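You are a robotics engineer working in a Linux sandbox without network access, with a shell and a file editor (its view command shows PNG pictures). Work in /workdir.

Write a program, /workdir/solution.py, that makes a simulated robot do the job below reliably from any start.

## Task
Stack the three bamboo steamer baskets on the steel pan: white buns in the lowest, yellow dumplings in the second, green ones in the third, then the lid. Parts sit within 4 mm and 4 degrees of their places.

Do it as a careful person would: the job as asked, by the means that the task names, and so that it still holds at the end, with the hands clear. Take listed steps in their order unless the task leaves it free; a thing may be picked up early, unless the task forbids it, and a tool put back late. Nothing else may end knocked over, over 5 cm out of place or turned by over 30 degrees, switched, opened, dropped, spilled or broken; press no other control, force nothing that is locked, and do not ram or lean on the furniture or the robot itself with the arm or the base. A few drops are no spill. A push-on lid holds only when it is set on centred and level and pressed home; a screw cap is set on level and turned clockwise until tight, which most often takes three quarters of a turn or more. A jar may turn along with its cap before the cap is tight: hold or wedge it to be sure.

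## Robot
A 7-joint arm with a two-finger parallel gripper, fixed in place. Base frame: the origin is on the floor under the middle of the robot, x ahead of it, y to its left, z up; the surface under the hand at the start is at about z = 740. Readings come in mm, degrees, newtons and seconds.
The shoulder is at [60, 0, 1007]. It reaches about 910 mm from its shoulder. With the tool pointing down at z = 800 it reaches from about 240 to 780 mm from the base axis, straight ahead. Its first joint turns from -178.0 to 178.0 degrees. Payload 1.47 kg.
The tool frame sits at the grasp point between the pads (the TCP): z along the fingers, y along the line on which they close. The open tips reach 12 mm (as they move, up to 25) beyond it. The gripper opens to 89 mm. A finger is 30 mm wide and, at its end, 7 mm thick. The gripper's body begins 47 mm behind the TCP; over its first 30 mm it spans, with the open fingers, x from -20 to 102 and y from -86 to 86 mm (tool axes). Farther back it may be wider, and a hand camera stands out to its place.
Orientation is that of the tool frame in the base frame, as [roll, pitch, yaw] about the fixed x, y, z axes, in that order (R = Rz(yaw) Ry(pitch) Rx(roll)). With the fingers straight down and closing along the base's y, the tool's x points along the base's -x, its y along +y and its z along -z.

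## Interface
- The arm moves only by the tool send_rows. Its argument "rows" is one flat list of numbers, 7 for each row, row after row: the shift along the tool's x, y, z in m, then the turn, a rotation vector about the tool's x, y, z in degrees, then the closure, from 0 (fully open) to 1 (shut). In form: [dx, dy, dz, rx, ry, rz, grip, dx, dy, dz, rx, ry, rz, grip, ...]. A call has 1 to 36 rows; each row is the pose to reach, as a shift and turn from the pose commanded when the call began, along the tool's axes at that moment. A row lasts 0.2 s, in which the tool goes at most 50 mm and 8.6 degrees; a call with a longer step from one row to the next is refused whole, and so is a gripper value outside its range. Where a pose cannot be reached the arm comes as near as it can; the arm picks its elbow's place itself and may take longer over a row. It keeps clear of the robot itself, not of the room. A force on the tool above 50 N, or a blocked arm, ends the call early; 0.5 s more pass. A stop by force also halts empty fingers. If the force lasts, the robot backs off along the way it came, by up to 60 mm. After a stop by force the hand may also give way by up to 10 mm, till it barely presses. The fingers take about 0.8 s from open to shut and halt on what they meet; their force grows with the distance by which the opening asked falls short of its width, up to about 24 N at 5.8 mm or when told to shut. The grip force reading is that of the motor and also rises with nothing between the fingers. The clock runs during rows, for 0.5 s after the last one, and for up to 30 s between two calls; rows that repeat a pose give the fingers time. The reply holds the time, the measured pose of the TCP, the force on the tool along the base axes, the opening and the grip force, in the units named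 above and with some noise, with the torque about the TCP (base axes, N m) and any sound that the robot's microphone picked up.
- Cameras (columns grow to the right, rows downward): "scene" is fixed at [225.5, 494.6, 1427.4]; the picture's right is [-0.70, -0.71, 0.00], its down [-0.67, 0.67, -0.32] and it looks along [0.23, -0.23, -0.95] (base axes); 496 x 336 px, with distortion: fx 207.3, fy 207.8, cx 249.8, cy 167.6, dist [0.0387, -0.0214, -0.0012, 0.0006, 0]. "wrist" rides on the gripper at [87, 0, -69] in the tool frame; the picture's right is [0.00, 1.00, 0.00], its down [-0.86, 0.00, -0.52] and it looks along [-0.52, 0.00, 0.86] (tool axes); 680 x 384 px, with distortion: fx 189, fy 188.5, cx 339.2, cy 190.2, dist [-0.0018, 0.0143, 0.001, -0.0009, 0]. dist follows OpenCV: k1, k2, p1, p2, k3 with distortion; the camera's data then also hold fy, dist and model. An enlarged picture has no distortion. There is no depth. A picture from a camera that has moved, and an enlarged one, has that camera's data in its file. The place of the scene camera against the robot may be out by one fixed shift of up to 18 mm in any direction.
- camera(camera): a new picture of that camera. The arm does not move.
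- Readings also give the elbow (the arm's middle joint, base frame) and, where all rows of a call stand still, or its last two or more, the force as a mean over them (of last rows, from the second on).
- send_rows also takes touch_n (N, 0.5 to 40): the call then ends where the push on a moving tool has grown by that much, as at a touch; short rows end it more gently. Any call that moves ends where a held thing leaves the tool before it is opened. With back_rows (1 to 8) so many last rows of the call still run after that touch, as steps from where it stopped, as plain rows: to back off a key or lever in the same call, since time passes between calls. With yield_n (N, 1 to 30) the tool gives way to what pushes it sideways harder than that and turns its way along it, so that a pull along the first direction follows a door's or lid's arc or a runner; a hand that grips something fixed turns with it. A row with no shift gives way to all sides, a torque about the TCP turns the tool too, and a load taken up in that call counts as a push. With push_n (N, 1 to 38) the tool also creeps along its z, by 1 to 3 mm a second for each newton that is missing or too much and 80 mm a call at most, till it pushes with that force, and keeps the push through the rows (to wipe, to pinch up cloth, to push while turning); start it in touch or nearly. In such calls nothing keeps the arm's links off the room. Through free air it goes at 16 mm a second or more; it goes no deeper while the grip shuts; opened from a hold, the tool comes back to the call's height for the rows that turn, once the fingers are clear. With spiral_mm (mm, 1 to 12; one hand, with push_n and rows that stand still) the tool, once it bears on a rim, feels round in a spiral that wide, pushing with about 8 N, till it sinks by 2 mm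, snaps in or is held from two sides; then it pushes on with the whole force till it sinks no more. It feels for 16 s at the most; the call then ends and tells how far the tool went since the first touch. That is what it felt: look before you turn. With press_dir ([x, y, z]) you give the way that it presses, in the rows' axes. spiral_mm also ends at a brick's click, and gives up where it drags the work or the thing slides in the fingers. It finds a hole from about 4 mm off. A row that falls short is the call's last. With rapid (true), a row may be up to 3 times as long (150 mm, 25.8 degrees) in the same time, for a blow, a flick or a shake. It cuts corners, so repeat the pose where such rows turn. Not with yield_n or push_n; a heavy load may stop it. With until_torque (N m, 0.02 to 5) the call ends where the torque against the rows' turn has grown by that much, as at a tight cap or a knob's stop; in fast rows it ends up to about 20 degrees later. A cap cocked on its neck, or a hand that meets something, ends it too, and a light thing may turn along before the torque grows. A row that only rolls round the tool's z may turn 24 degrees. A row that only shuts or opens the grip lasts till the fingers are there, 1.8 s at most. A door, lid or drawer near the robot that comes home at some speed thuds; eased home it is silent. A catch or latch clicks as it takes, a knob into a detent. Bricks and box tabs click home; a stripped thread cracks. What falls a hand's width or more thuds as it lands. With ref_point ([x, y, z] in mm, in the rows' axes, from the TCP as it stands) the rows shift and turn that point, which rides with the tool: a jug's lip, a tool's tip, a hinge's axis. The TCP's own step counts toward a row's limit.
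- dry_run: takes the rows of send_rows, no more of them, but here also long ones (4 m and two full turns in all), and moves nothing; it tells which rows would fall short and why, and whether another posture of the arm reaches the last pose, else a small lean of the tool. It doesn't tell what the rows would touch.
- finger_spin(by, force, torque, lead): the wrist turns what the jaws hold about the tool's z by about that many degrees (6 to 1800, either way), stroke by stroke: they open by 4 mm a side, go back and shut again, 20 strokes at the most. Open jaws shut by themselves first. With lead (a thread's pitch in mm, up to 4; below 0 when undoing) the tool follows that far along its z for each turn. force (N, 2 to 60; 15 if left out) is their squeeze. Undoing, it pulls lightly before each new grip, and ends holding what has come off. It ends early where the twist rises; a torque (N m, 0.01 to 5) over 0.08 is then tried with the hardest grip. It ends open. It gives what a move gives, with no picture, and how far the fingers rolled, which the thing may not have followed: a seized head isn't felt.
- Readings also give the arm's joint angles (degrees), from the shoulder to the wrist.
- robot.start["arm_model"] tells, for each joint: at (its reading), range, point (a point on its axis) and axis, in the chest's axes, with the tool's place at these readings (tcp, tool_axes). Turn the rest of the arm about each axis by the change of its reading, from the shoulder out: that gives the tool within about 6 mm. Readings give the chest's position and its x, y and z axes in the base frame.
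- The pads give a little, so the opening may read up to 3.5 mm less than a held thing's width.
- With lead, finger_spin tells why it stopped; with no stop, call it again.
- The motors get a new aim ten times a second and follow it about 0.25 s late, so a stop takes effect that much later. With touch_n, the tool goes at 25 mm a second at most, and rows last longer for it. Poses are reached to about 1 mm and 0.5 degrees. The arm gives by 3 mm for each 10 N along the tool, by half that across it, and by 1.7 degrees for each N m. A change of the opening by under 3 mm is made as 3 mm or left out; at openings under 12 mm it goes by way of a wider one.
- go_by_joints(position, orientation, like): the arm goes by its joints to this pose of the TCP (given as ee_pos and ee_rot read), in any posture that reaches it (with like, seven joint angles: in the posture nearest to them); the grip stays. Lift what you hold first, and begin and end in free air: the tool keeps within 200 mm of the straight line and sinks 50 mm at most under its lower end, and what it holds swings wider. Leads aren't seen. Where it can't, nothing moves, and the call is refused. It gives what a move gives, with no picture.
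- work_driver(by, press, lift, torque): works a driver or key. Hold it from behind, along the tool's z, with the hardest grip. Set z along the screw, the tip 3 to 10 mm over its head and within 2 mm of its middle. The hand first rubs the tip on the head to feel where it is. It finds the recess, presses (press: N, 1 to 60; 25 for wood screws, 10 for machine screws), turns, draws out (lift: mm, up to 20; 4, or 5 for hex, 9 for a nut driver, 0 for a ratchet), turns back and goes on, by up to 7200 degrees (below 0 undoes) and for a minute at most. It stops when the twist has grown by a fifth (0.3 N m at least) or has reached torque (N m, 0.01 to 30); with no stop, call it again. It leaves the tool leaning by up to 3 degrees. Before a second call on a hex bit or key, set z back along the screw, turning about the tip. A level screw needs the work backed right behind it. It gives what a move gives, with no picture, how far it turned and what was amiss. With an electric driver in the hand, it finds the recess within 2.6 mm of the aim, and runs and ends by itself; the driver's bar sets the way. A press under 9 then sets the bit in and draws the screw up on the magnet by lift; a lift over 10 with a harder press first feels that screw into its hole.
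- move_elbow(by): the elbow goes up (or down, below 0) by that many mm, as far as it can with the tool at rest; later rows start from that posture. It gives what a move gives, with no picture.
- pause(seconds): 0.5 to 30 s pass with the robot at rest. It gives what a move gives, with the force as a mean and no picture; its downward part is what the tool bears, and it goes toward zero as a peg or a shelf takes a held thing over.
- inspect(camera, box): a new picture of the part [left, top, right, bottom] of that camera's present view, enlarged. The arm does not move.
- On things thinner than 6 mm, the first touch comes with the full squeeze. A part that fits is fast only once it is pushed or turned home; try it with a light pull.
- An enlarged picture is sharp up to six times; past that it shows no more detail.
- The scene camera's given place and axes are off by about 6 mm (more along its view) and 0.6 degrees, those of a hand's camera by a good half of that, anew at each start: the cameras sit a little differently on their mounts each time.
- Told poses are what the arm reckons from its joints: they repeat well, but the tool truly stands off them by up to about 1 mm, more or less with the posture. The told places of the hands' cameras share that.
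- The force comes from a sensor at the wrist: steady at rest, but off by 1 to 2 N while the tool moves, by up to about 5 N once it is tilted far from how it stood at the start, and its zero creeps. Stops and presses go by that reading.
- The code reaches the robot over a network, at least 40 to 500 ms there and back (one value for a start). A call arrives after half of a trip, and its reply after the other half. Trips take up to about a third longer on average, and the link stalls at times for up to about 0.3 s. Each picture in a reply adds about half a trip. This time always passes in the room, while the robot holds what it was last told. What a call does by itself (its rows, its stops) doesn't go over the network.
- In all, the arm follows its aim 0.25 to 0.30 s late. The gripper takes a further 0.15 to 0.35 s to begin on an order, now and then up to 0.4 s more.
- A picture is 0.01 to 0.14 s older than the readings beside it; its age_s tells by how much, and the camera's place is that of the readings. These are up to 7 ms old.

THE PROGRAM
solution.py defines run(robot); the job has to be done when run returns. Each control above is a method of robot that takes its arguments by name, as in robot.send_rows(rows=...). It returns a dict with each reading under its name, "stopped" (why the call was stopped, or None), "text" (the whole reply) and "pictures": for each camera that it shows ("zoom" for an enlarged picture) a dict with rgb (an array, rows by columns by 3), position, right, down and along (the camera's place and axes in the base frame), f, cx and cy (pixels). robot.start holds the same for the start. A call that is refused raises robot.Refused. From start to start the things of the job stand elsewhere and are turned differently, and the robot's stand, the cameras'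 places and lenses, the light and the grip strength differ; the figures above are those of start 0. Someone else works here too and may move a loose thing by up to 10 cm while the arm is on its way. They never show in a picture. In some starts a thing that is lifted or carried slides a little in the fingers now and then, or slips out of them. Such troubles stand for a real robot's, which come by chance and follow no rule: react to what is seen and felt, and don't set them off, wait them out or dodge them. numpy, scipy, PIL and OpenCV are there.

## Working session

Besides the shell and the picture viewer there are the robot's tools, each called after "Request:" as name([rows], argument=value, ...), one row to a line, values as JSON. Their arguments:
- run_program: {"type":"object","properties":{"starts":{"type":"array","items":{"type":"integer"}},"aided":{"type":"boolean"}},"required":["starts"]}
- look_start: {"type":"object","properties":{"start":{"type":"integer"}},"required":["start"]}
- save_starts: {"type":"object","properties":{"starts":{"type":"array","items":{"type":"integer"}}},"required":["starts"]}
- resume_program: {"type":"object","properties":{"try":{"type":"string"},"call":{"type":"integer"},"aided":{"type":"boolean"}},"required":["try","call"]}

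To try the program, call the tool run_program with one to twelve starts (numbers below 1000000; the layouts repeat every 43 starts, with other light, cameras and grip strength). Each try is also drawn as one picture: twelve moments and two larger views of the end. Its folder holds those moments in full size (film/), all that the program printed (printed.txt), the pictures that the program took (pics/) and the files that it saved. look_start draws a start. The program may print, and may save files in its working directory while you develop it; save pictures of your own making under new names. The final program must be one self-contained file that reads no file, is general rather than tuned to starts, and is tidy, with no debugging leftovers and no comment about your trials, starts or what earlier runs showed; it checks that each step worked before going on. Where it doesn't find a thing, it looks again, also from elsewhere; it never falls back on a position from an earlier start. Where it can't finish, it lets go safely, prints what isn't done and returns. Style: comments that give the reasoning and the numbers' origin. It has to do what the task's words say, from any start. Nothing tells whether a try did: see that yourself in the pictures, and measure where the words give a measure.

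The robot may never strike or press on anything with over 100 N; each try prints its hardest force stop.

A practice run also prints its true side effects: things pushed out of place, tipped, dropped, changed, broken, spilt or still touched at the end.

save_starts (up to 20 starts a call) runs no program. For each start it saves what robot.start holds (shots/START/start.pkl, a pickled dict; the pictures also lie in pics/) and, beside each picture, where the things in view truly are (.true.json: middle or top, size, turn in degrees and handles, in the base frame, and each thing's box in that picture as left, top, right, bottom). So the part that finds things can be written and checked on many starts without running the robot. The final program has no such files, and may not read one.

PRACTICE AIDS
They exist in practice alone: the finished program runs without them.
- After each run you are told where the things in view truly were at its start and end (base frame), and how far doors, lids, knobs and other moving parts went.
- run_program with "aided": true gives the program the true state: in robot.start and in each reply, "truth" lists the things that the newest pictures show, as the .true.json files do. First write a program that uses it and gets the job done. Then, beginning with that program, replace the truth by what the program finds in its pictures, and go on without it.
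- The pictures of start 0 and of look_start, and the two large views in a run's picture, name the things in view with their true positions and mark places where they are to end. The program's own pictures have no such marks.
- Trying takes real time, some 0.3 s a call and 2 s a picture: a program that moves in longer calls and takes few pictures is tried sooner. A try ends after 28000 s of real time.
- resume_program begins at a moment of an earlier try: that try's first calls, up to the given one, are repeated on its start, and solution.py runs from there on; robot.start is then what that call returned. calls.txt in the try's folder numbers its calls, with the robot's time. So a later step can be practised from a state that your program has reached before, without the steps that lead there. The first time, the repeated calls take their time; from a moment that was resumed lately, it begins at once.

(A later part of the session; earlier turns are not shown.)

View /workdir/dev/z.png

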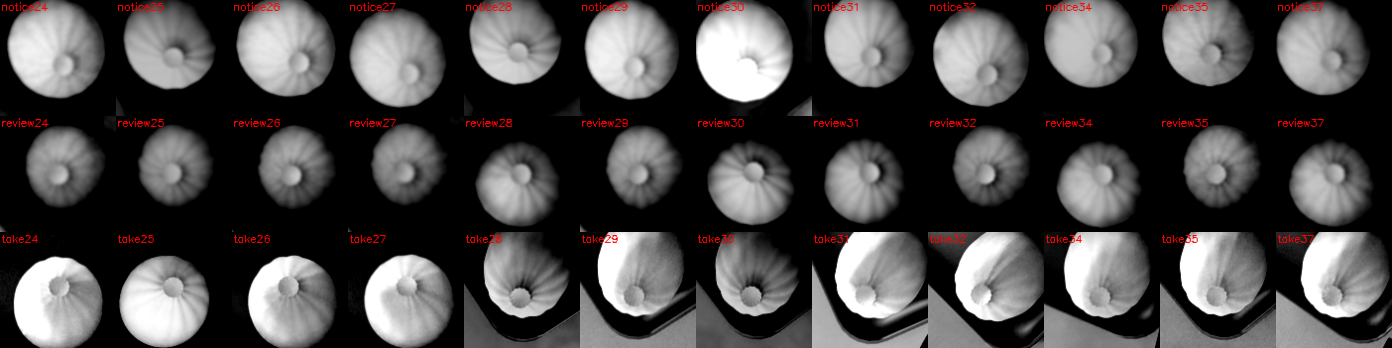

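```bash
cd /workdir; ls; ls dev src; wc -l src/*; cat dev/mk.sh; cat src/a_base.py
```

```text
dev
pics
runs
shots
solution.py
src
start0
dev:
A.pkl
B.pkl
M.pkl
common.py
conv.py
dbg.py
e1.py
e10.py
e11.py
e12.py
e13.py
e14.py
e15.py
e16.py
e17.py
e18.py
e19.py
e2.py
e20.py
e21.py
e22.py
e23.py
e24.py
e3.py
e4.py
e5.py
e6.py
e7.py
e8.py
e9.py
env.py
grips.sh
lay.py
lay2.py
leaf.png
lib0.py
lib1.py
m0.png
m1.png
m2.png
m3.png
mk.sh
mkbuns.py
mont.py
mz.py
p1.py
p2.py
p3.py
p4.py
rect.py
rect2.py
show.py
src_v21
src_v22
src_v23
src_v24
src_v25
src_v26
sub.py
surv.py
t1.py
t10.py
t11.py
t12.py
t13.py
t14.py
t15.py
t16.py
t17.py
t18.py
t19.py
t2.py
t20.py
t21.py
t22.py
t23.py
t24.py
t25.py
t26.py
t27.py
t3.py
t4.py
t5.py
t6.py
t7.py
t8.py
t9.py
v1.py
v2.py
v3.py
v4.py
v5.py
z.png
z2.png

src:
a_base.py
b_vision.py
c_arm.py
d_plan.py
e_job.py
  227 src/a_base.py
  335 src/b_vision.py
  173 src/c_arm.py
  137 src/d_plan.py
  473 src/e_job.py
 1345 total
#!/bin/sh
cd /workdir; cat src/a_base.py src/b_vision.py src/c_arm.py src/d_plan.py src/e_job.py > solution.py
[ "$1" = final ] || cat dev/dbg.py >> solution.py
python3 -c "import ast;ast.parse(open('solution.py').read())" && wc -l solution.py
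"""Build the dim sum steamer: pan, basket, buns, basket, yellow dumplings, basket, green dumplings, lid.

Everything is found with the wrist camera, which is first calibrated on the spot. Each thing is
looked at again right before it is gripped and after it is set down, and is gripped anew if it
does not sit as the leaflet draws it. Lengths are in mm and angles in degrees.

A pose is a 4x4 matrix with z up. A thing's origin is the middle of its foot. The hand's origin
is the TCP, with x towards the wrist camera and y along the line on which the fingers close.
"""
from dataclasses import dataclass

import cv2
import numpy as np
from scipy.ndimage import gaussian_filter1d
from scipy.optimize import least_squares
from scipy.spatial import ConvexHull
from scipy.spatial.transform import Rotation


class Trouble(Exception):
    """The job cannot be finished."""


    """A step did not work out: look again and repeat it."""


# ---------------------------------------------------------------- geometry

def pose(x=0.0, y=0.0, z=0.0, yaw=0.0, lean=0.0, roll=0.0):
    """Poses from numbers or arrays. A positive lean raises the +x side, a positive roll the +y side."""
    x, y, z, yaw, lean, roll = np.broadcast_arrays(x, y, z, yaw, lean, roll)
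    angles = np.stack([yaw, -lean, roll], -1).reshape(-1, 3)
    out = np.zeros(x.shape + (4, 4))
    out[..., :3, :3] = Rotation.from_euler("ZYX", angles, degrees=True).as_matrix().reshape(x.shape + (3, 3))
    out[..., 3] = np.stack([x, y, z, np.ones(x.shape)], -1)
    return out


def numbers(at):
    """x, y, z, yaw, lean and roll of one pose."""
    yaw, pitch, roll = Rotation.from_matrix(at[:3, :3]).as_euler("ZYX", degrees=True)
    return np.array([*at[:3, 3], yaw, -pitch, roll])


def moved(at, points):
    """Points of a pose's own frame in the base frame (for many poses: one set for each)."""
    return points @ np.swapaxes(at[..., :3, :3], -1, -2) + at[..., None, :3, 3]


def raised(at, by):
    return pose(z=by) @ at


def yaw_of(at):
    return np.degrees(np.arctan2(at[..., 1, 0], at[..., 0, 0]))


def tilt_of(at):
    return np.degrees(np.arccos(np.clip(at[..., 2, 2], -1, 1)))


def apart(a, b):
    """Level distance between two poses."""
    return np.linalg.norm(a[..., :2, 3] - b[..., :2, 3], axis=-1)


def wrap(angle, period=360):
    return (angle + period / 2) % period - period / 2


def unit(angle):
    """Level unit vectors at these headings."""
    a = np.radians(angle)
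    return np.stack([np.cos(a), np.sin(a), np.zeros_like(a)], -1)


def every(*choices):
    """All combinations of the choices, as one flat array for each."""
    return [grid.ravel() for grid in np.meshgrid(*choices, indexing="ij")]


# ---------------------------------------------------------------- the things

@dataclass(frozen=True, eq=False)
class Kind:
    name: str
    count: int
    radius: float
    height: float
    solids: tuple        # upright shapes that bound it; see `solid`
    period: float = 0    # the turn after which it looks the same; 0 if it is round
    rings: tuple = ()    # (radius, height) of the circular edges that show from above
    width: float = 0     # between the pads, not squeezed
    hold: float = 0      # the opening asked for to hold it
    squeeze: float = 0   # the least force (N) with which food is safely held
    slack: tuple = ()    # how much wider the fingers may open to pass over it, the roomiest first
    tips: float = 0      # the fingertips' height over its foot when it is gripped
    places: tuple = (0,)  # headings of its places on the stack, from the pan's x axis
    spread: float = 0    # their distance from the stack's axis


def solid(radius, top, a=0j, b=0j, hollow=-99):
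    """All that is lower than `top` and between `hollow` and `radius` from the line a-b (x + iy)."""
    return a, b, hollow, radius, top


# Sizes are measured on the things. The places are read off the leaflet's drawings: the pan's handles
# lie along its y axis, and so do the baskets' slats. Food is held with under 1 N, far from the 7 N that dent it.
# A green dumpling is widest at its foot and has to be gripped there. A yellow one is gripped high, so
# that the thick part of the fingers passes over its neighbours.
PAN = Kind("pan", 1, 79, 54, (solid(79, 54), solid(13, 42, -12 + 95j, 12 + 95j), solid(13, 42, -12 - 95j, 12 - 95j)),
           180, ((78.4, 54), (64.9, 54), (62.8, 52)))
BASKET = Kind("basket", 3, 69, 57, (solid(69.5, 57, hollow=62.7),),
              180, ((69.3, 57), (64.2, 57), (62.6, 55)), width=8, slack=(22,), tips=29)
LID = Kind("lid", 1, 69, 53, (solid(69.5, 30), solid(13, 53)),
           180, ((69.2, 24), (64.2, 24)), width=26, slack=(20,), tips=33)
BUN = Kind("white bun", 3, 22, 31, (solid(22.3, 18), solid(18, 25), solid(10, 31)),
           width=44, hold=42.1, squeeze=0.6, slack=(10, 5), tips=2.5, places=(-90, 30, 150), spread=32)
YELLOW = Kind("yellow dumpling", 4, 16.5, 32, (solid(16.5, 27), solid(8, 32)), 0, ((13, 27), (3.4, 31.3)),
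              width=33, hold=31.7, squeeze=0.4, slack=(10, 5), tips=11, places=(-67.5, 22.5, 112.5, 202.5), spread=32)
GREEN = Kind("green dumpling", 3, 26, 28, (solid(14, 14, -5, 5), solid(9, 14, -17, 17), solid(6, 28, -15, 15)), 360,
             width=28, hold=26.9, squeeze=0.25, slack=(10, 4), tips=2.3, places=(-90, 30, 150), spread=33.5)
CORNERS = (98 + 143j, -98 + 143j, -98 - 143j, 98 - 143j)
TRAY = Kind("tray", 1, 176, 12, tuple(solid(2, 12, CORNERS[i - 1], CORNERS[i]) for i in range(4)), 180)
FOODS = (BUN, YELLOW, GREEN)

COUNTER = 740            # the counter's height, as the job gives it
NEST = 8                 # a basket's or the lid's foot sinks this far into what is under it
STACK_HEIGHT = 246       # from the counter to the top of the lid's knob
BASKET_FLOOR = 11        # top of the slats over the foot
WALL_MIDDLE = 65.3       # radius at which flat pads meet a basket's wall
BUN_WAIST = 9            # height at which a bun is widest
DOT_HEIGHT = 31.3        # middle of the red dot on a yellow dumpling
TRAY_HALF = (100, 145)   # half the tray's width and length
TRAY_FLOOR = 4


@dataclass(eq=False)
class Thing:
    kind: Kind
    at: np.ndarray

    def solids(self):
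        rows = np.array(self.kind.solids, complex)
        rows[:, :2] = rows[:, :2] * np.exp(1j * np.radians(yaw_of(self.at))) + complex(*self.at[:2, 3])
        rows[:, 4] += self.at[2, 3] + self.kind.radius * np.sin(np.radians(tilt_of(self.at)))
        return rows


def envelope(kind):
    """Points of a round cage that holds a thing: its lower edge first, then its upper edge."""
    ring = unit(np.arange(0, 360, 15)) * kind.radius
    return np.vstack([ring, ring + (0, 0, kind.rings[0][1] if kind is LID else kind.height)])


def distances(points, solids):
    """For each point and each solid: how far beside it and how far over it the point is (below 0 within)."""
    a, b = solids[:, 0], solids[:, 1]
    hollow, radius, top = solids[:, 2:].real.T
    offset = (points[..., 0] + 1j * points[..., 1])[..., None] - a
    share = np.clip((offset * np.conj(b - a)).real / (np.abs(b - a) ** 2 + 1e-9), 0, 1)
    distance = np.abs(offset - share * (b - a))
    return np.maximum(distance - radius, hollow - distance), points[..., 2, None] - top


def bun_body():
    """Points on a bun, a dome on a flat foot, sized to its outline in pictures."""
    around, rise = every(np.arange(0, 360, 10), np.radians(np.arange(-30, 90, 10)))
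    radius = 23 * np.cos(rise) ** np.where(rise > 0, 0.85, 1)
    return unit(around) * radius[:, None] + np.outer(11 + np.where(rise > 0, 18.5, 22) * np.sin(rise), (0, 0, 1))


def green_body():
    """Points on a green dumpling: long along x, bulging towards -y, with a crest on top."""
    along = np.sin(np.linspace(-np.pi / 2, np.pi / 2, 25))
    full = np.maximum(1 - along ** 2, 0)
    x, middle, half, crest = 25.2 * along, 3.5 - 3.9 * full, 14 * full ** 0.46, 23.7 * full ** 0.41
    layers = [(side * wide, z) for side in (-1, 1) for wide, z in ((0.85, 0), (1, 5.1), (0.94, 5.1 + 0.24 * crest))]
    return np.vstack([np.c_[x, middle + wide * half, z + 0 * x] for wide, z in layers + [(0, 5.1 + crest)]])


BODIES = {BUN: bun_body(), GREEN: green_body()}


# ---------------------------------------------------------------- the hand's shape

OPEN = 88.8                          # widest opening; the opening falls linearly with the closure
TOOL = np.diag([1.0, -1, -1, 1])     # turns the hand's frame into the robot's tool frame, and back


def tip_length(gap):
    """How far the fingertips reach under the TCP; they swing on links (measured by touch)."""
    return np.interp(gap, (0, 13, 27, 34, 44, 58, 71, 89), (24.5, 25, 24.8, 24.6, 23.8, 21.6, 18.4, 12.3))


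def finger_boxes(gap):
    """Both fingers as boxes (low corner, high corner): the pad, the rib on its back, and the links that spread above."""
    # Half the width, the thickness, and from where to where over the tip (measured by touch).
    parts = ((15, 7, 0, 41), (7.5, 13.5, 8.5, 41),
             (14, 14.5, 41, 45), (14, 18, 45, 50), (15, 24, 50, 55), (15, 32, 55, 70), (15, 42, 70, 85))
    tip = -tip_length(gap)
    return [((-half, side * gap / 2, tip + low), (half, side * (gap / 2 + thick), tip + high))
            for side in (-1, 1) for half, thick, low, high in parts]


# The gripper's body, the camera, the box opposite the camera and the wrist.
BODY_BOXES = [((-25, -55, 47), (25, 55, 70)), ((25, -22, 47), (105, 22, 70)),
              ((-70, -22, 65), (-25, 22, 70)), ((-50, -55, 100), (50, 55, 160))]


def outposts(boxes, step):
    """Points on the boxes' lower faces and up their outer edges, which is where the hand would meet things."""
    points = []
    for low, high in boxes:
        x, y, z = (np.linspace(a, b, int(np.ceil(abs(b - a) / step)) + 1) for a, b in zip(low, high))
        points += [np.column_stack(every(x, y, z[:1])), np.column_stack(every(x[[0, -1]], y[-1:], z[1:-1]))]
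    return np.vstack(points)


def hand_points(gap):
    """Points of the slim ends of the fingers, and points of the bulk above them."""
    boxes = finger_boxes(gap)
    slim = [box for box in boxes if box[0][2] + tip_length(gap) < 49]
    return outposts(slim, 7.5), outposts([box for box in boxes if box not in slim] + BODY_BOXES, 22)
```

```bash
cd /workdir; cat src/b_vision.py
```

```text
# ---------------------------------------------------------------- pictures

def log_colours(rgb):
    """Brightness, red over green and green over blue, as logarithms: the last two ignore light and shade."""
    level = np.log(cv2.GaussianBlur(rgb.astype(np.float32), (0, 0), 0.7) + 6)
    return np.dstack([level.mean(2), level[..., 0] - level[..., 1], level[..., 1] - level[..., 2]])


def colour_cast(picture):
    """The camera's cast. Counter and walls are grey and fill most of a wide picture."""
    colours = log_colours(picture["rgb"])
    rows, columns = colours.shape[:2]
    cast = np.median(colours[:rows * 3 // 5, columns // 7:-columns // 7], axis=(0, 1))
    return cast * np.float32([0, 1, 1])


# Measured (red over green, green over blue): bamboo (0.2, 0.37), tray (-0.14, -0.24), bun (0.02, 0.05),
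# green dumpling (-0.2, 0.5), a yellow dumpling's pink top (0.2, 0.07) and its red dot (0.76, 0.65).
GREENNESS = np.float32([0, -2, 1])    # about 0.9 on a green dumpling, and 0 on both bamboo and the tray


def is_bamboo(c):
    return (c[..., 1] > 0.04) & (c[..., 1] < 0.45) & (c[..., 2] > 0.2) & (c[..., 2] < 0.7)


def is_blue(c):
    return c[..., 1] + c[..., 2] < -0.19


def is_grey(c):
    return (np.abs(c[..., 1]) < 0.12) & (c[..., 2] > -0.1) & (c[..., 2] < 0.2)


def is_green(c):
    return (c @ GREENNESS > 0.3) & (c[..., 1] < 0.13) & (c[..., 2] > 0.1)


def is_pink(c):
    return (c[..., 1] > 0.08) & (c[..., 1] > c[..., 2] - 0.03)


def is_dot(c):
    return (c[..., 1] > 0.48) & (c[..., 2] > 0.25)


def camera_pose(picture):
    at = np.eye(4)
    at[:3] = np.column_stack([picture[key] for key in ("right", "down", "along", "position")])
    return at


def pixels(picture, camera, points):
    """Where points show in a picture taken from this camera pose, and their depth."""
    local = (points - camera[:3, 3]) @ camera[:3, :3]
    depth = np.maximum(local[..., 2], 1.0)
    # The lens model only holds within the picture, whose corners lie about 2.1 focal lengths out.
    x, y = np.clip(local[..., 0] / depth, -2.2, 2.2), np.clip(local[..., 1] / depth, -2.2, 2.2)
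    k1, k2, p1, p2, k3 = picture.get("dist", (0,) * 5)
    r2 = x * x + y * y
    gain = 1 + r2 * (k1 + r2 * (k2 + r2 * k3))
    x, y = x * gain + 2 * p1 * x * y + p2 * (r2 + 2 * x * x), y * gain + 2 * p2 * x * y + p1 * (r2 + 2 * y * y)
    return np.stack([picture["cx"] + picture["f"] * x, picture["cy"] + picture.get("fy", picture["f"]) * y], -1), depth


class View:
    """A picture with the pose of its camera."""

    def __init__(self, picture, camera, cast):
        self.picture, self.camera = picture, camera
        self.colours = log_colours(picture["rgb"]) - cast
        self.clear = np.ones(self.colours.shape[:2], np.float32)

    def project(self, points):
        return pixels(self.picture, self.camera, points)[0]

    def grain(self, points):
        """The size of a pixel at these points."""
        return pixels(self.picture, self.camera, points)[1] / self.picture["f"]

    def hide(self, points):
        """Disregard the part of the picture that a convex body of these points covers."""
        cv2.fillConvexPoly(self.clear, cv2.convexHull(self.project(points).astype(np.int32)), 0.0)

    def sample(self, points):
        """Colours at a 2D array of points, and whether each point is in clear view."""
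        where = self.project(points).astype(np.float32)
        return (cv2.remap(self.colours, where, None, cv2.INTER_LINEAR, borderMode=cv2.BORDER_REPLICATE),
                cv2.remap(self.clear, where, None, cv2.INTER_LINEAR) > 0.99)


class Plan:
    """A view redrawn as if seen straight from above, true to scale at the height of `centre`."""

    def __init__(self, view, centre, half, step):
        self.step = step
        offsets = np.arange(-half, half + step / 2, step)
        self.x, self.y = np.meshgrid(offsets, offsets)
        self.points = np.dstack([self.x, self.y, 0 * self.x]) + centre
        self.colours, self.seen = view.sample(self.points)

    def slopes(self, blur):
        """Gradients of the three colour channels as complex numbers, whose angle is a heading."""
        smooth = cv2.GaussianBlur(self.colours, (0, 0), blur / self.step)
        dy, dx = np.gradient(smooth, self.step, axis=(0, 1))
        return dx + 1j * dy

    def blobs(self, mask, least, most):
        """The points of each connected patch whose area lies in this range."""
        count, labels, stats, _ = cv2.connectedComponentsWithStats((mask & self.seen).astype(np.uint8))
        return [self.points[labels == i] for i in range(1, count)
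                if least <= stats[i, cv2.CC_STAT_AREA] * self.step ** 2 <= most]

    def circles(self, radii, least):
        """Centres round which the edges run along circles of these radii, the best first."""
        slopes = self.slopes(max(self.step, 1.0))
        # Squaring makes dark-to-light and light-to-dark alike; 0.012 per mm is the slope of mere grain.
        field = (slopes ** 2).sum(2) / ((np.abs(slopes) ** 2).sum(2) + 0.012 ** 2) * self.seen
        n = int(max(radii) / self.step) + 3
        offset = self.step * (np.arange(-n, n + 1) + 1j * np.arange(-n, n + 1)[:, None])
        band = sum(np.exp(-((np.abs(offset) - r) / (1.5 * self.step)) ** 2) for r in radii)
        band /= band.sum()
        kernel = band * np.exp(2j * np.angle(offset))

        def summed(image, weights):
            return cv2.filter2D(image.astype(np.float32), -1, weights, borderType=cv2.BORDER_CONSTANT)
        share = summed(self.seen, band)
        score = (summed(field.real, kernel.real) + summed(field.imag, kernel.imag)) / np.maximum(share, 0.5)
        peaks = (score >= cv2.dilate(score, np.ones((n, n), np.uint8))) & (score > least)
        return self.points[peaks][np.argsort(-score[peaks])]


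# ---------------------------------------------------------------- finding things

def outline(view, kind, at):
    """A thing's edges in its own frame: points (station, edge, xyz) and an outward direction per station."""
    if kind.rings:
        normals = unit(np.arange(0, 360, 3.0))
        return np.stack([normals * r + (0, 0, z) for r, z in kind.rings], 1), normals
    body = BODIES[kind]
    corners = body[ConvexHull(view.project(moved(at, body))).vertices]
    corners = np.vstack([corners, corners[:1]])
    length = np.r_[0, np.cumsum(np.linalg.norm(np.diff(corners, axis=0), axis=1))]
    points = np.column_stack([np.interp(np.linspace(0, length[-1], 72, endpoint=False), length, c) for c in corners.T])
    eye = (np.linalg.inv(at) @ view.camera)[:3, 3]
    normals = np.cross(np.roll(points, -1, 0) - np.roll(points, 1, 0), points - eye)
    normals *= np.sign(((points - body.mean(0)) * normals).sum(1))[:, None] / np.linalg.norm(normals, axis=1)[:, None]
    return points[:, None], normals


def edge_offsets(view, points, normals, reach):
    """For each station: how far along its normal the edges fit best, how strong they are, and if it is in view."""
    grain = float(np.median(view.grain(points)))
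    step = max(0.15, 0.4 * grain)
    shifts = np.arange(-reach - 2 * grain - 1, reach + 2 * grain + 1, step)
    lines = points[:, :, None] + normals[:, None, None] * shifts[:, None]
    colours, seen = view.sample(lines.reshape(-1, len(shifts), 3))
    slope = gaussian_filter1d(colours, max(0.3, 0.8 * grain) / step, axis=1, order=1, mode="nearest") / step
    # The square root lets several faint edges in the right spacing outweigh a single strong one.
    strength = np.sqrt(np.linalg.norm(slope * (1, 1.5, 1.5), axis=2)).reshape(lines.shape[:3]).mean(1)
    best = np.argmax(strength * (np.abs(shifts) <= reach) * (1 - 0.2 * (shifts / reach) ** 2), axis=1)
    return shifts[best], strength[np.arange(len(best)), best], seen.reshape(lines.shape[:3]).all((1, 2))


# Which of a pose's six numbers a fit may change.
LEVEL, TURNED, RAISED, SLID, SWUNG = (0, 1), (0, 1, 3), (0, 1, 2), (0, 2), (0, 2, 4)


def fit(view, kind, at, free=LEVEL, reaches=(7, 4, 2.5), frame=None):
    """Move a pose until the thing's edges lie on the picture's; along the axes of `frame`, or else level ones."""
    frame = pose(*at[:3, 3]) if frame is None else frame
    within, change = np.linalg.inv(frame) @ at, np.zeros(6)
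    for reach in reaches:
        own, normals = outline(view, kind, at)
        points, normals = moved(at, own), normals @ at[:3, :3].T
        offsets, _, seen = edge_offsets(view, points, normals, reach)
        if seen.mean() < 0.2:
            break
        own, points, normals, offsets = own[seen, 0], points[seen, 0], normals[seen], offsets[seen]
        found = view.project(points + normals * offsets[:, None])
        # Misses are taken across the edge in the picture, and scaled to mm at the thing.
        along = view.project(points + np.cross(normals, at[:3, 2]) * bool(kind.rings)) - view.project(points)
        out = view.project(points + normals) - view.project(points)
        out -= along * ((out * along).sum(1) / ((along ** 2).sum(1) + 1e-9))[:, None]
        out *= (view.grain(points) / np.linalg.norm(out, axis=1))[:, None]

        def misses(x):
            # The last unknown grows the outline: blur makes a bright thing look a little larger.
            change[list(free)] = x[:-1]
            shown = view.project(moved(frame @ pose(*change) @ within, own))
            return np.r_[((shown - found) * out).sum(1) + x[-1], 0.01 * x[:-1], x[-1] * (1 if free is LEVEL else 10)]
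        misses(least_squares(misses, np.r_[change[list(free)], 0], loss="cauchy", f_scale=reach / 6, x_scale=1.0,
                             xtol=1e-3, ftol=1e-4).x)
        at = frame @ pose(*change) @ within
    return at


def agreement(view, kind, at):
    """The share of a thing's outline along which the clearest edge for some way round lies on it."""
    own, normals = outline(view, kind, at)
    if kind is GREEN:
        # Its crest can show more clearly than its shaded foot, so it is judged by colour: green within, none without.
        colours, seen = view.sample(moved(at, own + normals[:, None] * [[-2.5], [3]]))
        green = is_green(colours)[seen.all(1)]
        return np.mean(green[:, 0] & ~green[:, 1]) if len(green) > 0.2 * len(own) else 0.0
    close = 0.8 + 0.6 * view.grain(at[:3, 3])
    offsets, _, seen = edge_offsets(view, moved(at, own), normals @ at[:3, :3].T, 4 * close)
    if seen.mean() < 0.2:
        return 0.0
    return np.mean(np.abs(offsets[seen] - np.clip(np.median(offsets[seen]), -0.8 * close, 0.8 * close)) < close)


def share_of(view, test, at, radii, height):
    """The share of points on these circles round a pose whose colour passes a test."""
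    colours, seen = view.sample(moved(at, np.stack([unit(np.arange(0, 360, 10)) * r + (0, 0, height) for r in radii])))
    return test(colours)[seen].mean() if seen.any() else 0.0


def looks_like(view, kind, at):
    """Whether the colours within a fitted outline are those of this kind of thing."""
    if kind is PAN:
        return min(share_of(view, is_grey, at, radii, PAN.height) for radii in ((68, 72, 76), (15, 30, 45, 60))) > 0.7
    if kind is BUN:
        return share_of(view, is_grey, at, (4, 9, 14), 20) > 0.8
    if kind is YELLOW:
        return share_of(view, is_pink, at, (6, 8), 29) > 0.6
    if kind is GREEN:
        return share_of(view, is_green, at, (3, 7), 14) > 0.8
    rim = kind.rings[0][1]
    if share_of(view, is_bamboo, at, (66,), rim) < 0.7:
        return False
    # The lid is as bright as its rim all over; a basket's shaded inside is far darker (by about 0.6).
    colours, seen = view.sample(moved(at, np.stack([unit(np.arange(0, 360, 5)) * r + (0, 0, rim) for r in (66.5, 25, 35, 45, 50)])))
    if not seen[1:].any():
        return False
    hollow = np.median(colours[0, seen[0], 0]) - np.percentile(colours[1:, :, 0][seen[1:]], 30) > 0.25
    return hollow == (kind is BASKET)


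def refind(view, kind, at, least=0.55):
    """The exact pose of a thing that stands within a few mm of this one, or None."""
    at = fit(view, kind, at, TURNED if kind is GREEN else LEVEL)
    return at if agreement(view, kind, at) > least and looks_like(view, kind, at) else None


def find(view, kind, centre, half):
    """Poses of all things of a kind that stand at the height of `centre` and within `half` of it."""
    height = {BUN: 11, GREEN: 8, YELLOW: DOT_HEIGHT}.get(kind) or kind.rings[0][1]
    step = max(0.5 if kind is YELLOW else 1.0, (half + kind.radius) / 350)
    plan = Plan(view, np.add(centre, (0, 0, height)), half + kind.radius, step)
    if kind is YELLOW:
        guesses = [pose(*blob.mean(0)) for blob in plan.blobs(is_dot(plan.colours), 10, 110)]
    elif kind is GREEN:
        guesses = [pose(*blob.mean(0), long_axis(blob)) for blob in plan.blobs(is_green(plan.colours), 600, 2600)]
    else:
        radii = [BUN.radius + 0.7] if kind is BUN else [r for r, _ in kind.rings[:2]]
        guesses = [pose(*point) for point in plan.circles(radii, 0.3)[:12]]
    found = []
    for guess in guesses:
        guess = raised(guess, -height)
        if kind is GREEN:
            guess = right_way_round(view, guess)
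        at = refind(view, kind, guess, 0.72)
        if at is not None and all(apart(at, other) > kind.radius / 2 for other in found):
            found.append(at)
    return found


def long_axis(points):
    spread = points[:, :2] - points[:, :2].mean(0)
    return np.degrees(np.angle(((spread[:, 0] + 1j * spread[:, 1]) ** 2).sum())) / 2


def right_way_round(view, at):
    """Of a green dumpling's two possible headings, the one whose bulge is on the side where the picture has it."""
    def miss(trial):
        own, normals = outline(view, GREEN, trial)
        offsets, _, seen = edge_offsets(view, moved(trial, own), normals @ trial[:3, :3].T, 2.5)
        return np.minimum(np.abs(offsets - np.median(offsets)), 1.5)[seen].sum() / max(seen.sum(), 1)
    return min((fit(view, GREEN, at @ pose(yaw=turn), TURNED) for turn in (0, 180)), key=miss)


def edge_heading(view, at, height, radii, blur, fold):
    """The heading across the edges in a ring round a pose; they repeat `fold` times in a full turn."""
    plan = Plan(view, moved(at, np.array([[0, 0, height]]))[0], radii[1] + 3 * blur, 0.5)
    slope = plan.slopes(blur)[..., 0]
    radius = np.hypot(plan.x, plan.y)
    use = plan.seen & (radius >= radii[0]) & (radius < radii[1])
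    return np.degrees(np.angle((np.abs(slope) ** 2 * np.exp(1j * fold * np.angle(slope)))[use].sum())) / fold


def handle_outline(view, kind, at):
    """The pan's two wire handles, laid out as `outline` does: both sides of each straight piece."""
    pieces = [((-14, 104.5), (14, 104.5)), ((20.5, 85), (18.5, 99)), ((-20.5, 85), (-18.5, 99))]
    points, normals = [], []
    for side in (-1, 1):
        for a, b in side * np.array(pieces):
            normal = np.array([b[1] - a[1], a[0] - b[0], 0]) / np.linalg.norm(b - a)
            for p in np.linspace(a, b, 10):
                points.append([np.r_[p, 39] + normal * edge for edge in (-2.3, 2.3)])
                normals.append(normal)
    return np.array(points), np.array(normals)


def with_heading(view, kind, at):
    """The pose turned to the pan's handles, a basket's slats or the lid's weave, as seen from above."""
    if kind is BASKET:
        yaw = edge_heading(view, at, BASKET_FLOOR, (0, 46), 0.7, 2)
    elif kind is LID:
        # The weave's squares give the axes; its broad stripes, which run at 45 degrees, tell x from y.
        squares, stripes = edge_heading(view, at, 27, (20, 54), 0.5, 4), edge_heading(view, at, 27, (20, 50), 4, 2) + 45
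        yaw = stripes + wrap(squares - stripes, 90)
    else:
        own, normals = handle_outline(view, kind, at)

        def strength_at(yaw):
            trial = pose(*at[:3, 3], yaw)
            _, strength, seen = edge_offsets(view, moved(trial, own), normals @ trial[:3, :3].T, 0.8)
            return (strength * seen).sum()
        yaw = max(np.arange(0, 180, 1.5), key=strength_at)
        yaw = max(yaw + np.arange(-1.5, 1.6, 0.25), key=strength_at)
    q = numbers(at)
    return pose(*q[:3], yaw) if tilt_of(at) < 0.1 else at @ pose(yaw=yaw - q[3])


def find_tray(view, centre, half):
    """The tray's pose from its blue patch, or None unless its whole outline is in view."""
    plan = Plan(view, np.add(centre, (0, 0, TRAY.height - 2)), half, max(1.0, half / 400))
    blue = cv2.morphologyEx(is_blue(plan.colours).astype(np.uint8), cv2.MORPH_OPEN, np.ones((3, 3), np.uint8))
    for blob in plan.blobs(blue > 0, 25e3, 75e3):
        middle, size, yaw = cv2.minAreaRect(blob[:, :2].astype(np.float32))
        if np.abs(np.sort(size) - 2 * np.array(TRAY_HALF)).max() < 14:
            return pose(*middle, centre[2], yaw + 90 * (size[0] > size[1]))
    return None
```

```bash
cd /workdir; cat src/c_arm.py src/d_plan.py
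```

```text
# ---------------------------------------------------------------- the arm

class Arm:
    """Moves the hand and keeps track of where it is. A path is an array with the `numbers` of its poses."""

    # The hand's own frame puts the wrist joint 247 mm over the TCP and 76 mm to the side of it,
    # and upper arm and forearm stretch to 648.8 mm (from the arm's model).
    WRIST_UP, WRIST_SIDE, STRETCH_LIMITS = 247, 76, (190, 640)
    TWIST_LIMIT = 155    # the last joint turns by 175 either way; a lean takes up some of that

    def __init__(self, robot):
        start = robot.start
        self.robot, self.asked_gap = robot, OPEN
        self.sag = 0.0    # how much lower the hand stands than the robot tells
        self.shoulder = start["chest position"] + np.dot(start["arm_model"]["point"][0], start["chest axes"])
        self.note(start)

    def note(self, reply, aim=None):
        """Rows count from the pose last commanded. It is known only from the aim and the reading: take their mean."""
        self.reply, self.gap = reply, reply["finger_gap"]
        told = pose(*reply["ee_pos"], reply["ee_rot"][2], -reply["ee_rot"][1], reply["ee_rot"][0])
        self.at = self.measured = raised(told @ TOOL, -self.sag)
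        if aim is not None and not reply["stopped"] and self.distance_to(aim) < 3:
            self.at = aim @ pose(*numbers(np.linalg.inv(aim) @ self.measured) / 2)

    def distance_to(self, at):
        return np.linalg.norm((self.measured - at)[:3, 3])

    def heading(self, at):
        offset = at[..., :3, 3] - self.shoulder
        return np.degrees(np.arctan2(offset[..., 1], offset[..., 0]))

    def twist(self, hands):
        """How far the last joint is from its middle, where the camera is on the side away from the robot."""
        return wrap(yaw_of(hands) - self.heading(hands))

    def stretch(self, hands):
        """The distance from the shoulder to the wrist joint."""
        up = hands[..., :3, 2]
        offset = hands[..., :3, 3] + self.WRIST_UP * up - self.shoulder
        along = (offset * up).sum(-1)
        return np.hypot(along, np.linalg.norm(offset - along[..., None] * up, axis=-1) - self.WRIST_SIDE)

    def out_of_reach(self, hands):
        stretch = self.stretch(hands)
        return np.abs(stretch - np.clip(stretch, *self.STRETCH_LIMITS))

    def line(self, goal, pivot=(0, 0, 0)):
        """The path to a pose on which the hand's point `pivot` goes straight and the last joint stays in its range."""
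        ends, joint = np.array([numbers(self.at), numbers(goal)]), self.reply["joint angles"][6]
        ends[:, 3] = (self.heading(self.at) - joint + wrap(self.twist(self.at) + joint),
                      self.heading(goal) + self.twist(goal))
        path = np.linspace(*ends, 41)
        swing = pose(0, 0, 0, *path[:, 3:].T)[:, :3, :3] @ pivot
        path[:, :3] += np.linspace(swing[0], swing[-1], len(path)) - swing
        return path

    def send(self, poses, **options):
        """One row for each pose. Tells why the call was stopped, if it was."""
        steps = np.linalg.inv(self.at @ TOOL) @ poses @ TOOL
        turns = Rotation.from_matrix(steps[:, :3, :3]).as_rotvec(degrees=True)
        rows = np.column_stack([steps[:, :3, 3] / 1000, turns, np.full(len(poses), 1 - self.asked_gap / OPEN)])
        self.note(self.robot.send_rows(rows=rows.ravel().tolist(), **options), poses[-1])
        return self.reply["stopped"]

    def follow(self, legs, pace):
        """Go along these paths at up to `pace` mm and 7 degrees a row, easing in and out of each."""
        calls = [[]]
        for path in legs:
            steps = np.diff(path, axis=0)
            rows = np.r_[0, np.cumsum(np.maximum(np.linalg.norm(steps[:, :3], axis=1) / pace,
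                                                 np.linalg.norm(steps[:, 3:], axis=1) / 7))]
            if rows[-1] < 0.005:
                continue
            # A call's turn has to stay under half a circle, so long paths go in pieces.
            marks = np.linspace(0, rows[-1], int(rows[-1] / 20) + 2)
            for low, high in zip(marks, marks[1:]):
                speeds = np.convolve(np.ones(int(high - low) + 1), np.ones(3))
                at = low + (high - low) * np.r_[np.cumsum(speeds) / speeds.sum(), 1]
                if len(calls[-1]) + len(at) > 36 or (low > 0 and calls[-1]):
                    calls.append([])
                calls[-1] += list(pose(*(np.interp(at, rows, column) for column in path.T)))
        for poses in filter(None, calls):
            if self.send(np.array(poses)):
                raise Again(self.reply["stopped"])

    def feel_down(self, goal, beyond=0):
        """Creep down to a pose close by, or so far beyond it, until a touch. Tells how far above it the hand stayed."""
        unloaded = self.reply["force"][2]
        for _ in range(3):
            path = self.line(raised(goal, -beyond))
            # A stop takes effect a row late, and the arm presses with 3 N more for each mm: hence the short rows.
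            count = min(int((self.distance_to(goal) + beyond) / 2.2) + 1, 35)
            shares = np.r_[1:count + 1, count] / count
            self.send(pose(*(path[0] + shares[:, None] * (path[-1] - path[0])).T), touch_n=2.7)
            short = self.measured[2, 3] - goal[2, 3]
            # The force reads up to 2 N off while the tool moves, so an early stop with no load is tried again.
            if short < 2.5 or self.reply["force"][2] > unloaded + 1.2:
                break
        return short

    def rise(self, by):
        self.follow([self.line(raised(self.at, by))], 15)

    def grip(self, gap):
        self.asked_gap = gap
        self.send(np.array([self.at] * 2))

    def pinch(self, gap, force):
        """Close on soft food no deeper than this force needs, and tell if it is reached."""
        wide = self.asked_gap
        # The opening cannot be changed by less than 3 mm, so each narrower try starts from wide open again.
        for narrower in (0, 0.3, 0.6, 1, 1.5, 2.1, 2.8):
            # One reading is 0.3 N off, so six are averaged. While the fingers still hunt, theirs do not count.
            forces = []
            for _ in range(20):
                self.grip(gap - narrower)
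                calm = not self.reply["stopped"] and self.reply["grasp_force"] < 3
                forces = forces + [self.reply["grasp_force"]] if calm else []
                if len(forces) == 6:
                    break
            if forces and np.mean(forces) > force:
                return True
            self.grip(wide)
        return False


class Eyes:
    """The wrist camera."""

    def __init__(self, robot, arm):
        self.robot, self.arm, self.lens = robot, arm, robot.start["pictures"]["wrist"]
        # The camera's told place strays from the hand's by over 1 mm, so it is reckoned from the hand's pose.
        self.mount = self.told_mount = np.linalg.inv(arm.measured) @ camera_pose(self.lens)
        self.cast = None

    def view(self, point=None, half=0):
        """A picture of all that is in view, or an enlarged one of what lies within `half` of a point."""
        if point is None:
            picture = self.robot.camera(camera="wrist")["pictures"]["wrist"]
        else:
            ring = point + half * unit(np.arange(0, 360, 15))
            where = pixels(self.lens, self.arm.measured @ self.mount, ring)[0]
            size = np.array(self.lens["rgb"].shape[1::-1])
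            low = np.clip(where.min(0), 0, size - 40)
            box = np.r_[low, np.clip(where.max(0), low + 40, size)]
            picture = self.robot.inspect(camera="wrist", box=[int(edge) for edge in box])["pictures"]["zoom"]
        if self.cast is None:
            self.cast = colour_cast(picture)
        view = View(picture, self.arm.measured @ self.mount, self.cast)
        for low, high in finger_boxes(self.arm.gap) + BODY_BOXES[:1]:
            view.hide(moved(self.arm.measured, np.column_stack(every(*zip(low, high)))))
        return view

    def calibrate(self, sightings, dots):
        """Find how the camera sits on the hand from pictures of the same dots, taken with the hand turned.

        Each sighting is the hand's pose, a picture, the dots' numbers and their pixels. Tells the typical miss.
        """
        def misses(x):
            mount, shifts = self.told_mount @ pose(*x[:6]), x[7:7 + 2 * len(dots)].reshape(-1, 2)
            points = dots + np.column_stack([shifts, np.full(len(dots), x[6])])
            out = []
            for hand, picture, which, seen in sightings:
                expected, depth = pixels(picture, hand @ mount, points[which])
                out.append((expected - seen) * depth[:, None] / picture["f"])
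            # Each miss is scaled by its likely size: 0.4 mm for a dot, 3 mm and 0.25 degrees for the mount.
            return np.r_[np.vstack(out).ravel() / 0.4, x[:3] / 3, x[3:6] / 0.25, x[6] / 0.5]
        solved = least_squares(misses, np.zeros(7 + 2 * len(dots)), loss="soft_l1", f_scale=2)
        self.mount = self.told_mount @ pose(*solved.x[:6])
        return 0.4 * np.percentile(np.abs(solved.fun[:-7]), 70)


# ---------------------------------------------------------------- planning

def grips(kind):
    """Ways to hold a thing: the hand's poses in the thing's frame, and a cost for each."""
    up = pose(z=tip_length(kind.hold))
    if kind is BASKET:
        # Anywhere on the wall, with the camera to either side. A lean turns about the middle of the pads.
        around, side, lean = every(np.arange(0, 360, 10), (-90, 90), (-10, 0, 10, 20, 30))
        x, y, _ = WALL_MIDDLE * unit(around).T
        half = (kind.height - kind.tips) / 2
        return pose(x, y, kind.tips + half, around + side, lean) @ raised(up, -half), (lean / 12) ** 2
    if kind is LID:
        yaw, lean, roll, shift = every(np.arange(0, 360, 15), (0, 7, 14, 21), [0], [0])
    elif kind is GREEN:
        yaw, lean, roll, shift = every((0, 180), (-6, 0, 6), (-4, 0, 4), (-3, 0, 3))
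    else:
        yaw, lean, roll, shift = every([0], (-5, 0, 5, 10, 15, 20, 25), [0], (-6, -3, 0, 3, 6, 9))
    # A tilt lowers one corner of the fingertips, so the hand stays higher by that much.
    z = kind.tips + 14 * np.abs(np.sin(np.radians(lean))) + 16 * np.abs(np.sin(np.radians(roll)))
    cost = (lean / (2.5 if kind is GREEN else 12)) ** 2 + (roll / 1.7) ** 2 + (shift / 4.5) ** 2
    if kind is BUN:
        # The pads have to reach some 5 mm past its widest part, or it slips out under them.
        past = (BUN_WAIST - z) * np.cos(np.radians(lean)) + shift * np.sin(np.radians(lean))
        cost += (np.maximum(5.5 - past, 0) / 1.2) ** 2
    return pose(yaw=yaw) @ pose(shift, 0, z, 0, lean, roll) @ up, cost


def settings(kind, places):
    """Poses in which a thing may be let go at these places (in the frame of its seat), and a cost for each."""
    if kind not in FOODS:
        # One that cannot be turned right in this grip is set on as it comes, and turned in a second grip.
        yaw = np.arange(0, 360, 30)
        return pose(yaw=yaw), 30.0 * (yaw % kind.period != 0)
    # Food may be let go a little tilted, which gains reach or keeps the fingers off the wall. It settles flat.
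    if kind is GREEN:
        place, yaw, lean, roll = every(places, [90], (-6, 0, 6), (0, -4, -7, -10))
    else:
        place, yaw, lean, roll = every(places, np.arange(0, 360, 10), (-10, -5, 0, 5), [0])
    x, y, _ = kind.spread * unit(place).T
    z = 0.8 + 0.7 * kind.radius * np.abs(np.sin(np.radians(lean))) + 14 * np.abs(np.sin(np.radians(roll)))
    return pose(x, y, z, place + yaw, lean, roll), (lean / 5) ** 2 + (roll / 7) ** 2


class Room:
    """What is known to stand on the counter, and the ways that this leaves open for the hand."""

    def __init__(self, arm):
        self.arm = arm
        self.loose = []     # things that stand by themselves
        self.stack = []     # the pan and the parts that sit well on it, from the bottom up
        self.on_top = []    # what rests on the stack and belongs to the step in hand
        # Walls and the leaflet are not mapped. The hand keeps within the outline of the robot's own place,
        # its own at the start and all things seen, and so stays off them.
        self.free = np.vstack([arm.shoulder + 200 * unit(np.arange(0, 360, 30)), moved(arm.measured, hand_points(OPEN)[1])])
        self.widen(self.free)

    def widen(self, points):
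        hull = ConvexHull(np.vstack([self.free, points])[:, :2])
        self.free, self.borders = np.vstack([self.free, points])[hull.vertices], hull.equations

    def outside(self, points):
        return np.maximum((points[..., :2] @ self.borders[:, :2].T + self.borders[:, 2]).max(-1), 0)

    def of(self, kind):
        return [thing for thing in self.loose if thing.kind is kind]

    def add(self, thing):
        """Whatever was on the map in its place is this same thing, or has gone."""
        def group(kind):
            return kind in FOODS, kind is TRAY
        within = 20 if thing.kind in FOODS else np.inf if thing.kind is TRAY else 100
        self.loose = [other for other in self.loose
                      if group(other.kind) != group(thing.kind) or apart(other.at, thing.at) > within] + [thing]
        corners = np.array([(c.real, c.imag, 0) for c in CORNERS])
        self.widen(moved(thing.at, corners if thing.kind is TRAY else envelope(thing.kind)))

    def on_tray(self, at):
        return any((np.abs((np.linalg.inv(tray.at) @ at)[:2, 3]) < TRAY_HALF).all() for tray in self.of(TRAY))

    def solids(self, points, without=None, margin=30):
        """The solids that come near these points."""
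        rows = np.vstack([np.array([solid(0, 0)], complex)] +
                         [thing.solids() for thing in self.loose + self.stack + self.on_top if thing is not without])
        points = points.reshape(-1, 3)
        near = (np.maximum(*distances(points[::len(points) // 1500 + 1], rows)) < margin).any(0)
        near[0] = True
        return rows[near]

    def clearance(self, points, without):
        solids = self.solids(points, without)
        return np.concatenate([np.maximum(*distances(part, solids)).min((1, 2))
                               for part in np.array_split(points, len(points) // 200 + 1)])

    def awkwardness(self, hands, gap, via=(), without=None):
        """A cost for each hand pose, endless where the arm cannot take it or the poses `via` that lead to it."""
        cost = 0.5 * (self.arm.twist(hands) / 150) ** 2
        for at in (hands, *via):
            cost += 0.5 * (np.maximum(self.arm.stretch(at) - 600, 0) / 40) ** 2
            cost[(self.arm.out_of_reach(at) > 0) | (np.abs(self.arm.twist(at)) > Arm.TWIST_LIMIT)] = np.inf
        possible = np.isfinite(cost)
        if possible.any():
            slim, bulk = (moved(hands[possible], points) for points in hand_points(gap))
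            # The fingers should have 6 mm of room and need 1; the bulk of the hand should have 14.
            room = self.clearance(slim, without)
            cost[possible] += ((np.maximum(6 - room, 0) / 2) ** 2 + 25 * np.maximum(1 - room, 0)
                               + (np.maximum(14 - self.clearance(bulk, without), 0) / 5) ** 2
                               + (self.outside(bulk).max(1) / 15) ** 2)
        return cost

    def route(self, goal, cargo):
        """Three legs to a pose: straight up, across over everything, straight down.

        `cargo` holds the points of what is carried, in the hand's frame.
        """
        arm = self.arm
        slim, bulk = hand_points(max(arm.gap, arm.asked_gap))
        points = np.vstack([slim[::3], bulk, cargo])
        line = arm.line(goal, cargo.mean(0) if len(cargo) else np.zeros(3))
        inward = -unit(arm.heading(pose(*line.T))) * np.sin(np.linspace(0, np.pi, len(line)))[:, None] ** 0.7
        options = []
        for bow in (0, 40, 80, 160, -60):
            path = line.copy()
            path[:, :3] += bow * inward
            swept = moved(pose(*path.T), points)
            beside, over = distances(swept, self.solids(swept * (1, 1, 0)))
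            # 12 mm over all that is within 20, and over anything loose that may have been moved into the way.
            lift = np.maximum(np.where(beside < 20, 12 - over, 0).max((1, 2)), COUNTER + 69 - swept[..., 2].min(1))
            gone = np.r_[0, np.cumsum(np.linalg.norm(np.diff(swept[..., :2], axis=0), axis=2).max(1))]
            # Heights change no steeper than 1 to 1, so the cargo stays low as long as it can.
            path[:, 2] = (path[:, 2] + np.maximum(lift, 0) - np.abs(gone - gone[:, None])).max(1)
            outside = self.outside(swept).max(1)
            options.append((arm.out_of_reach(pose(*path.T)).max() + outside.max() - outside[[0, -1]].max()
                            + abs(bow) / 20, path))
        path = min(options, key=lambda option: option[0])[1]
        return np.array([line[0], path[0]]), path, np.array([path[-1], line[-1]])
```

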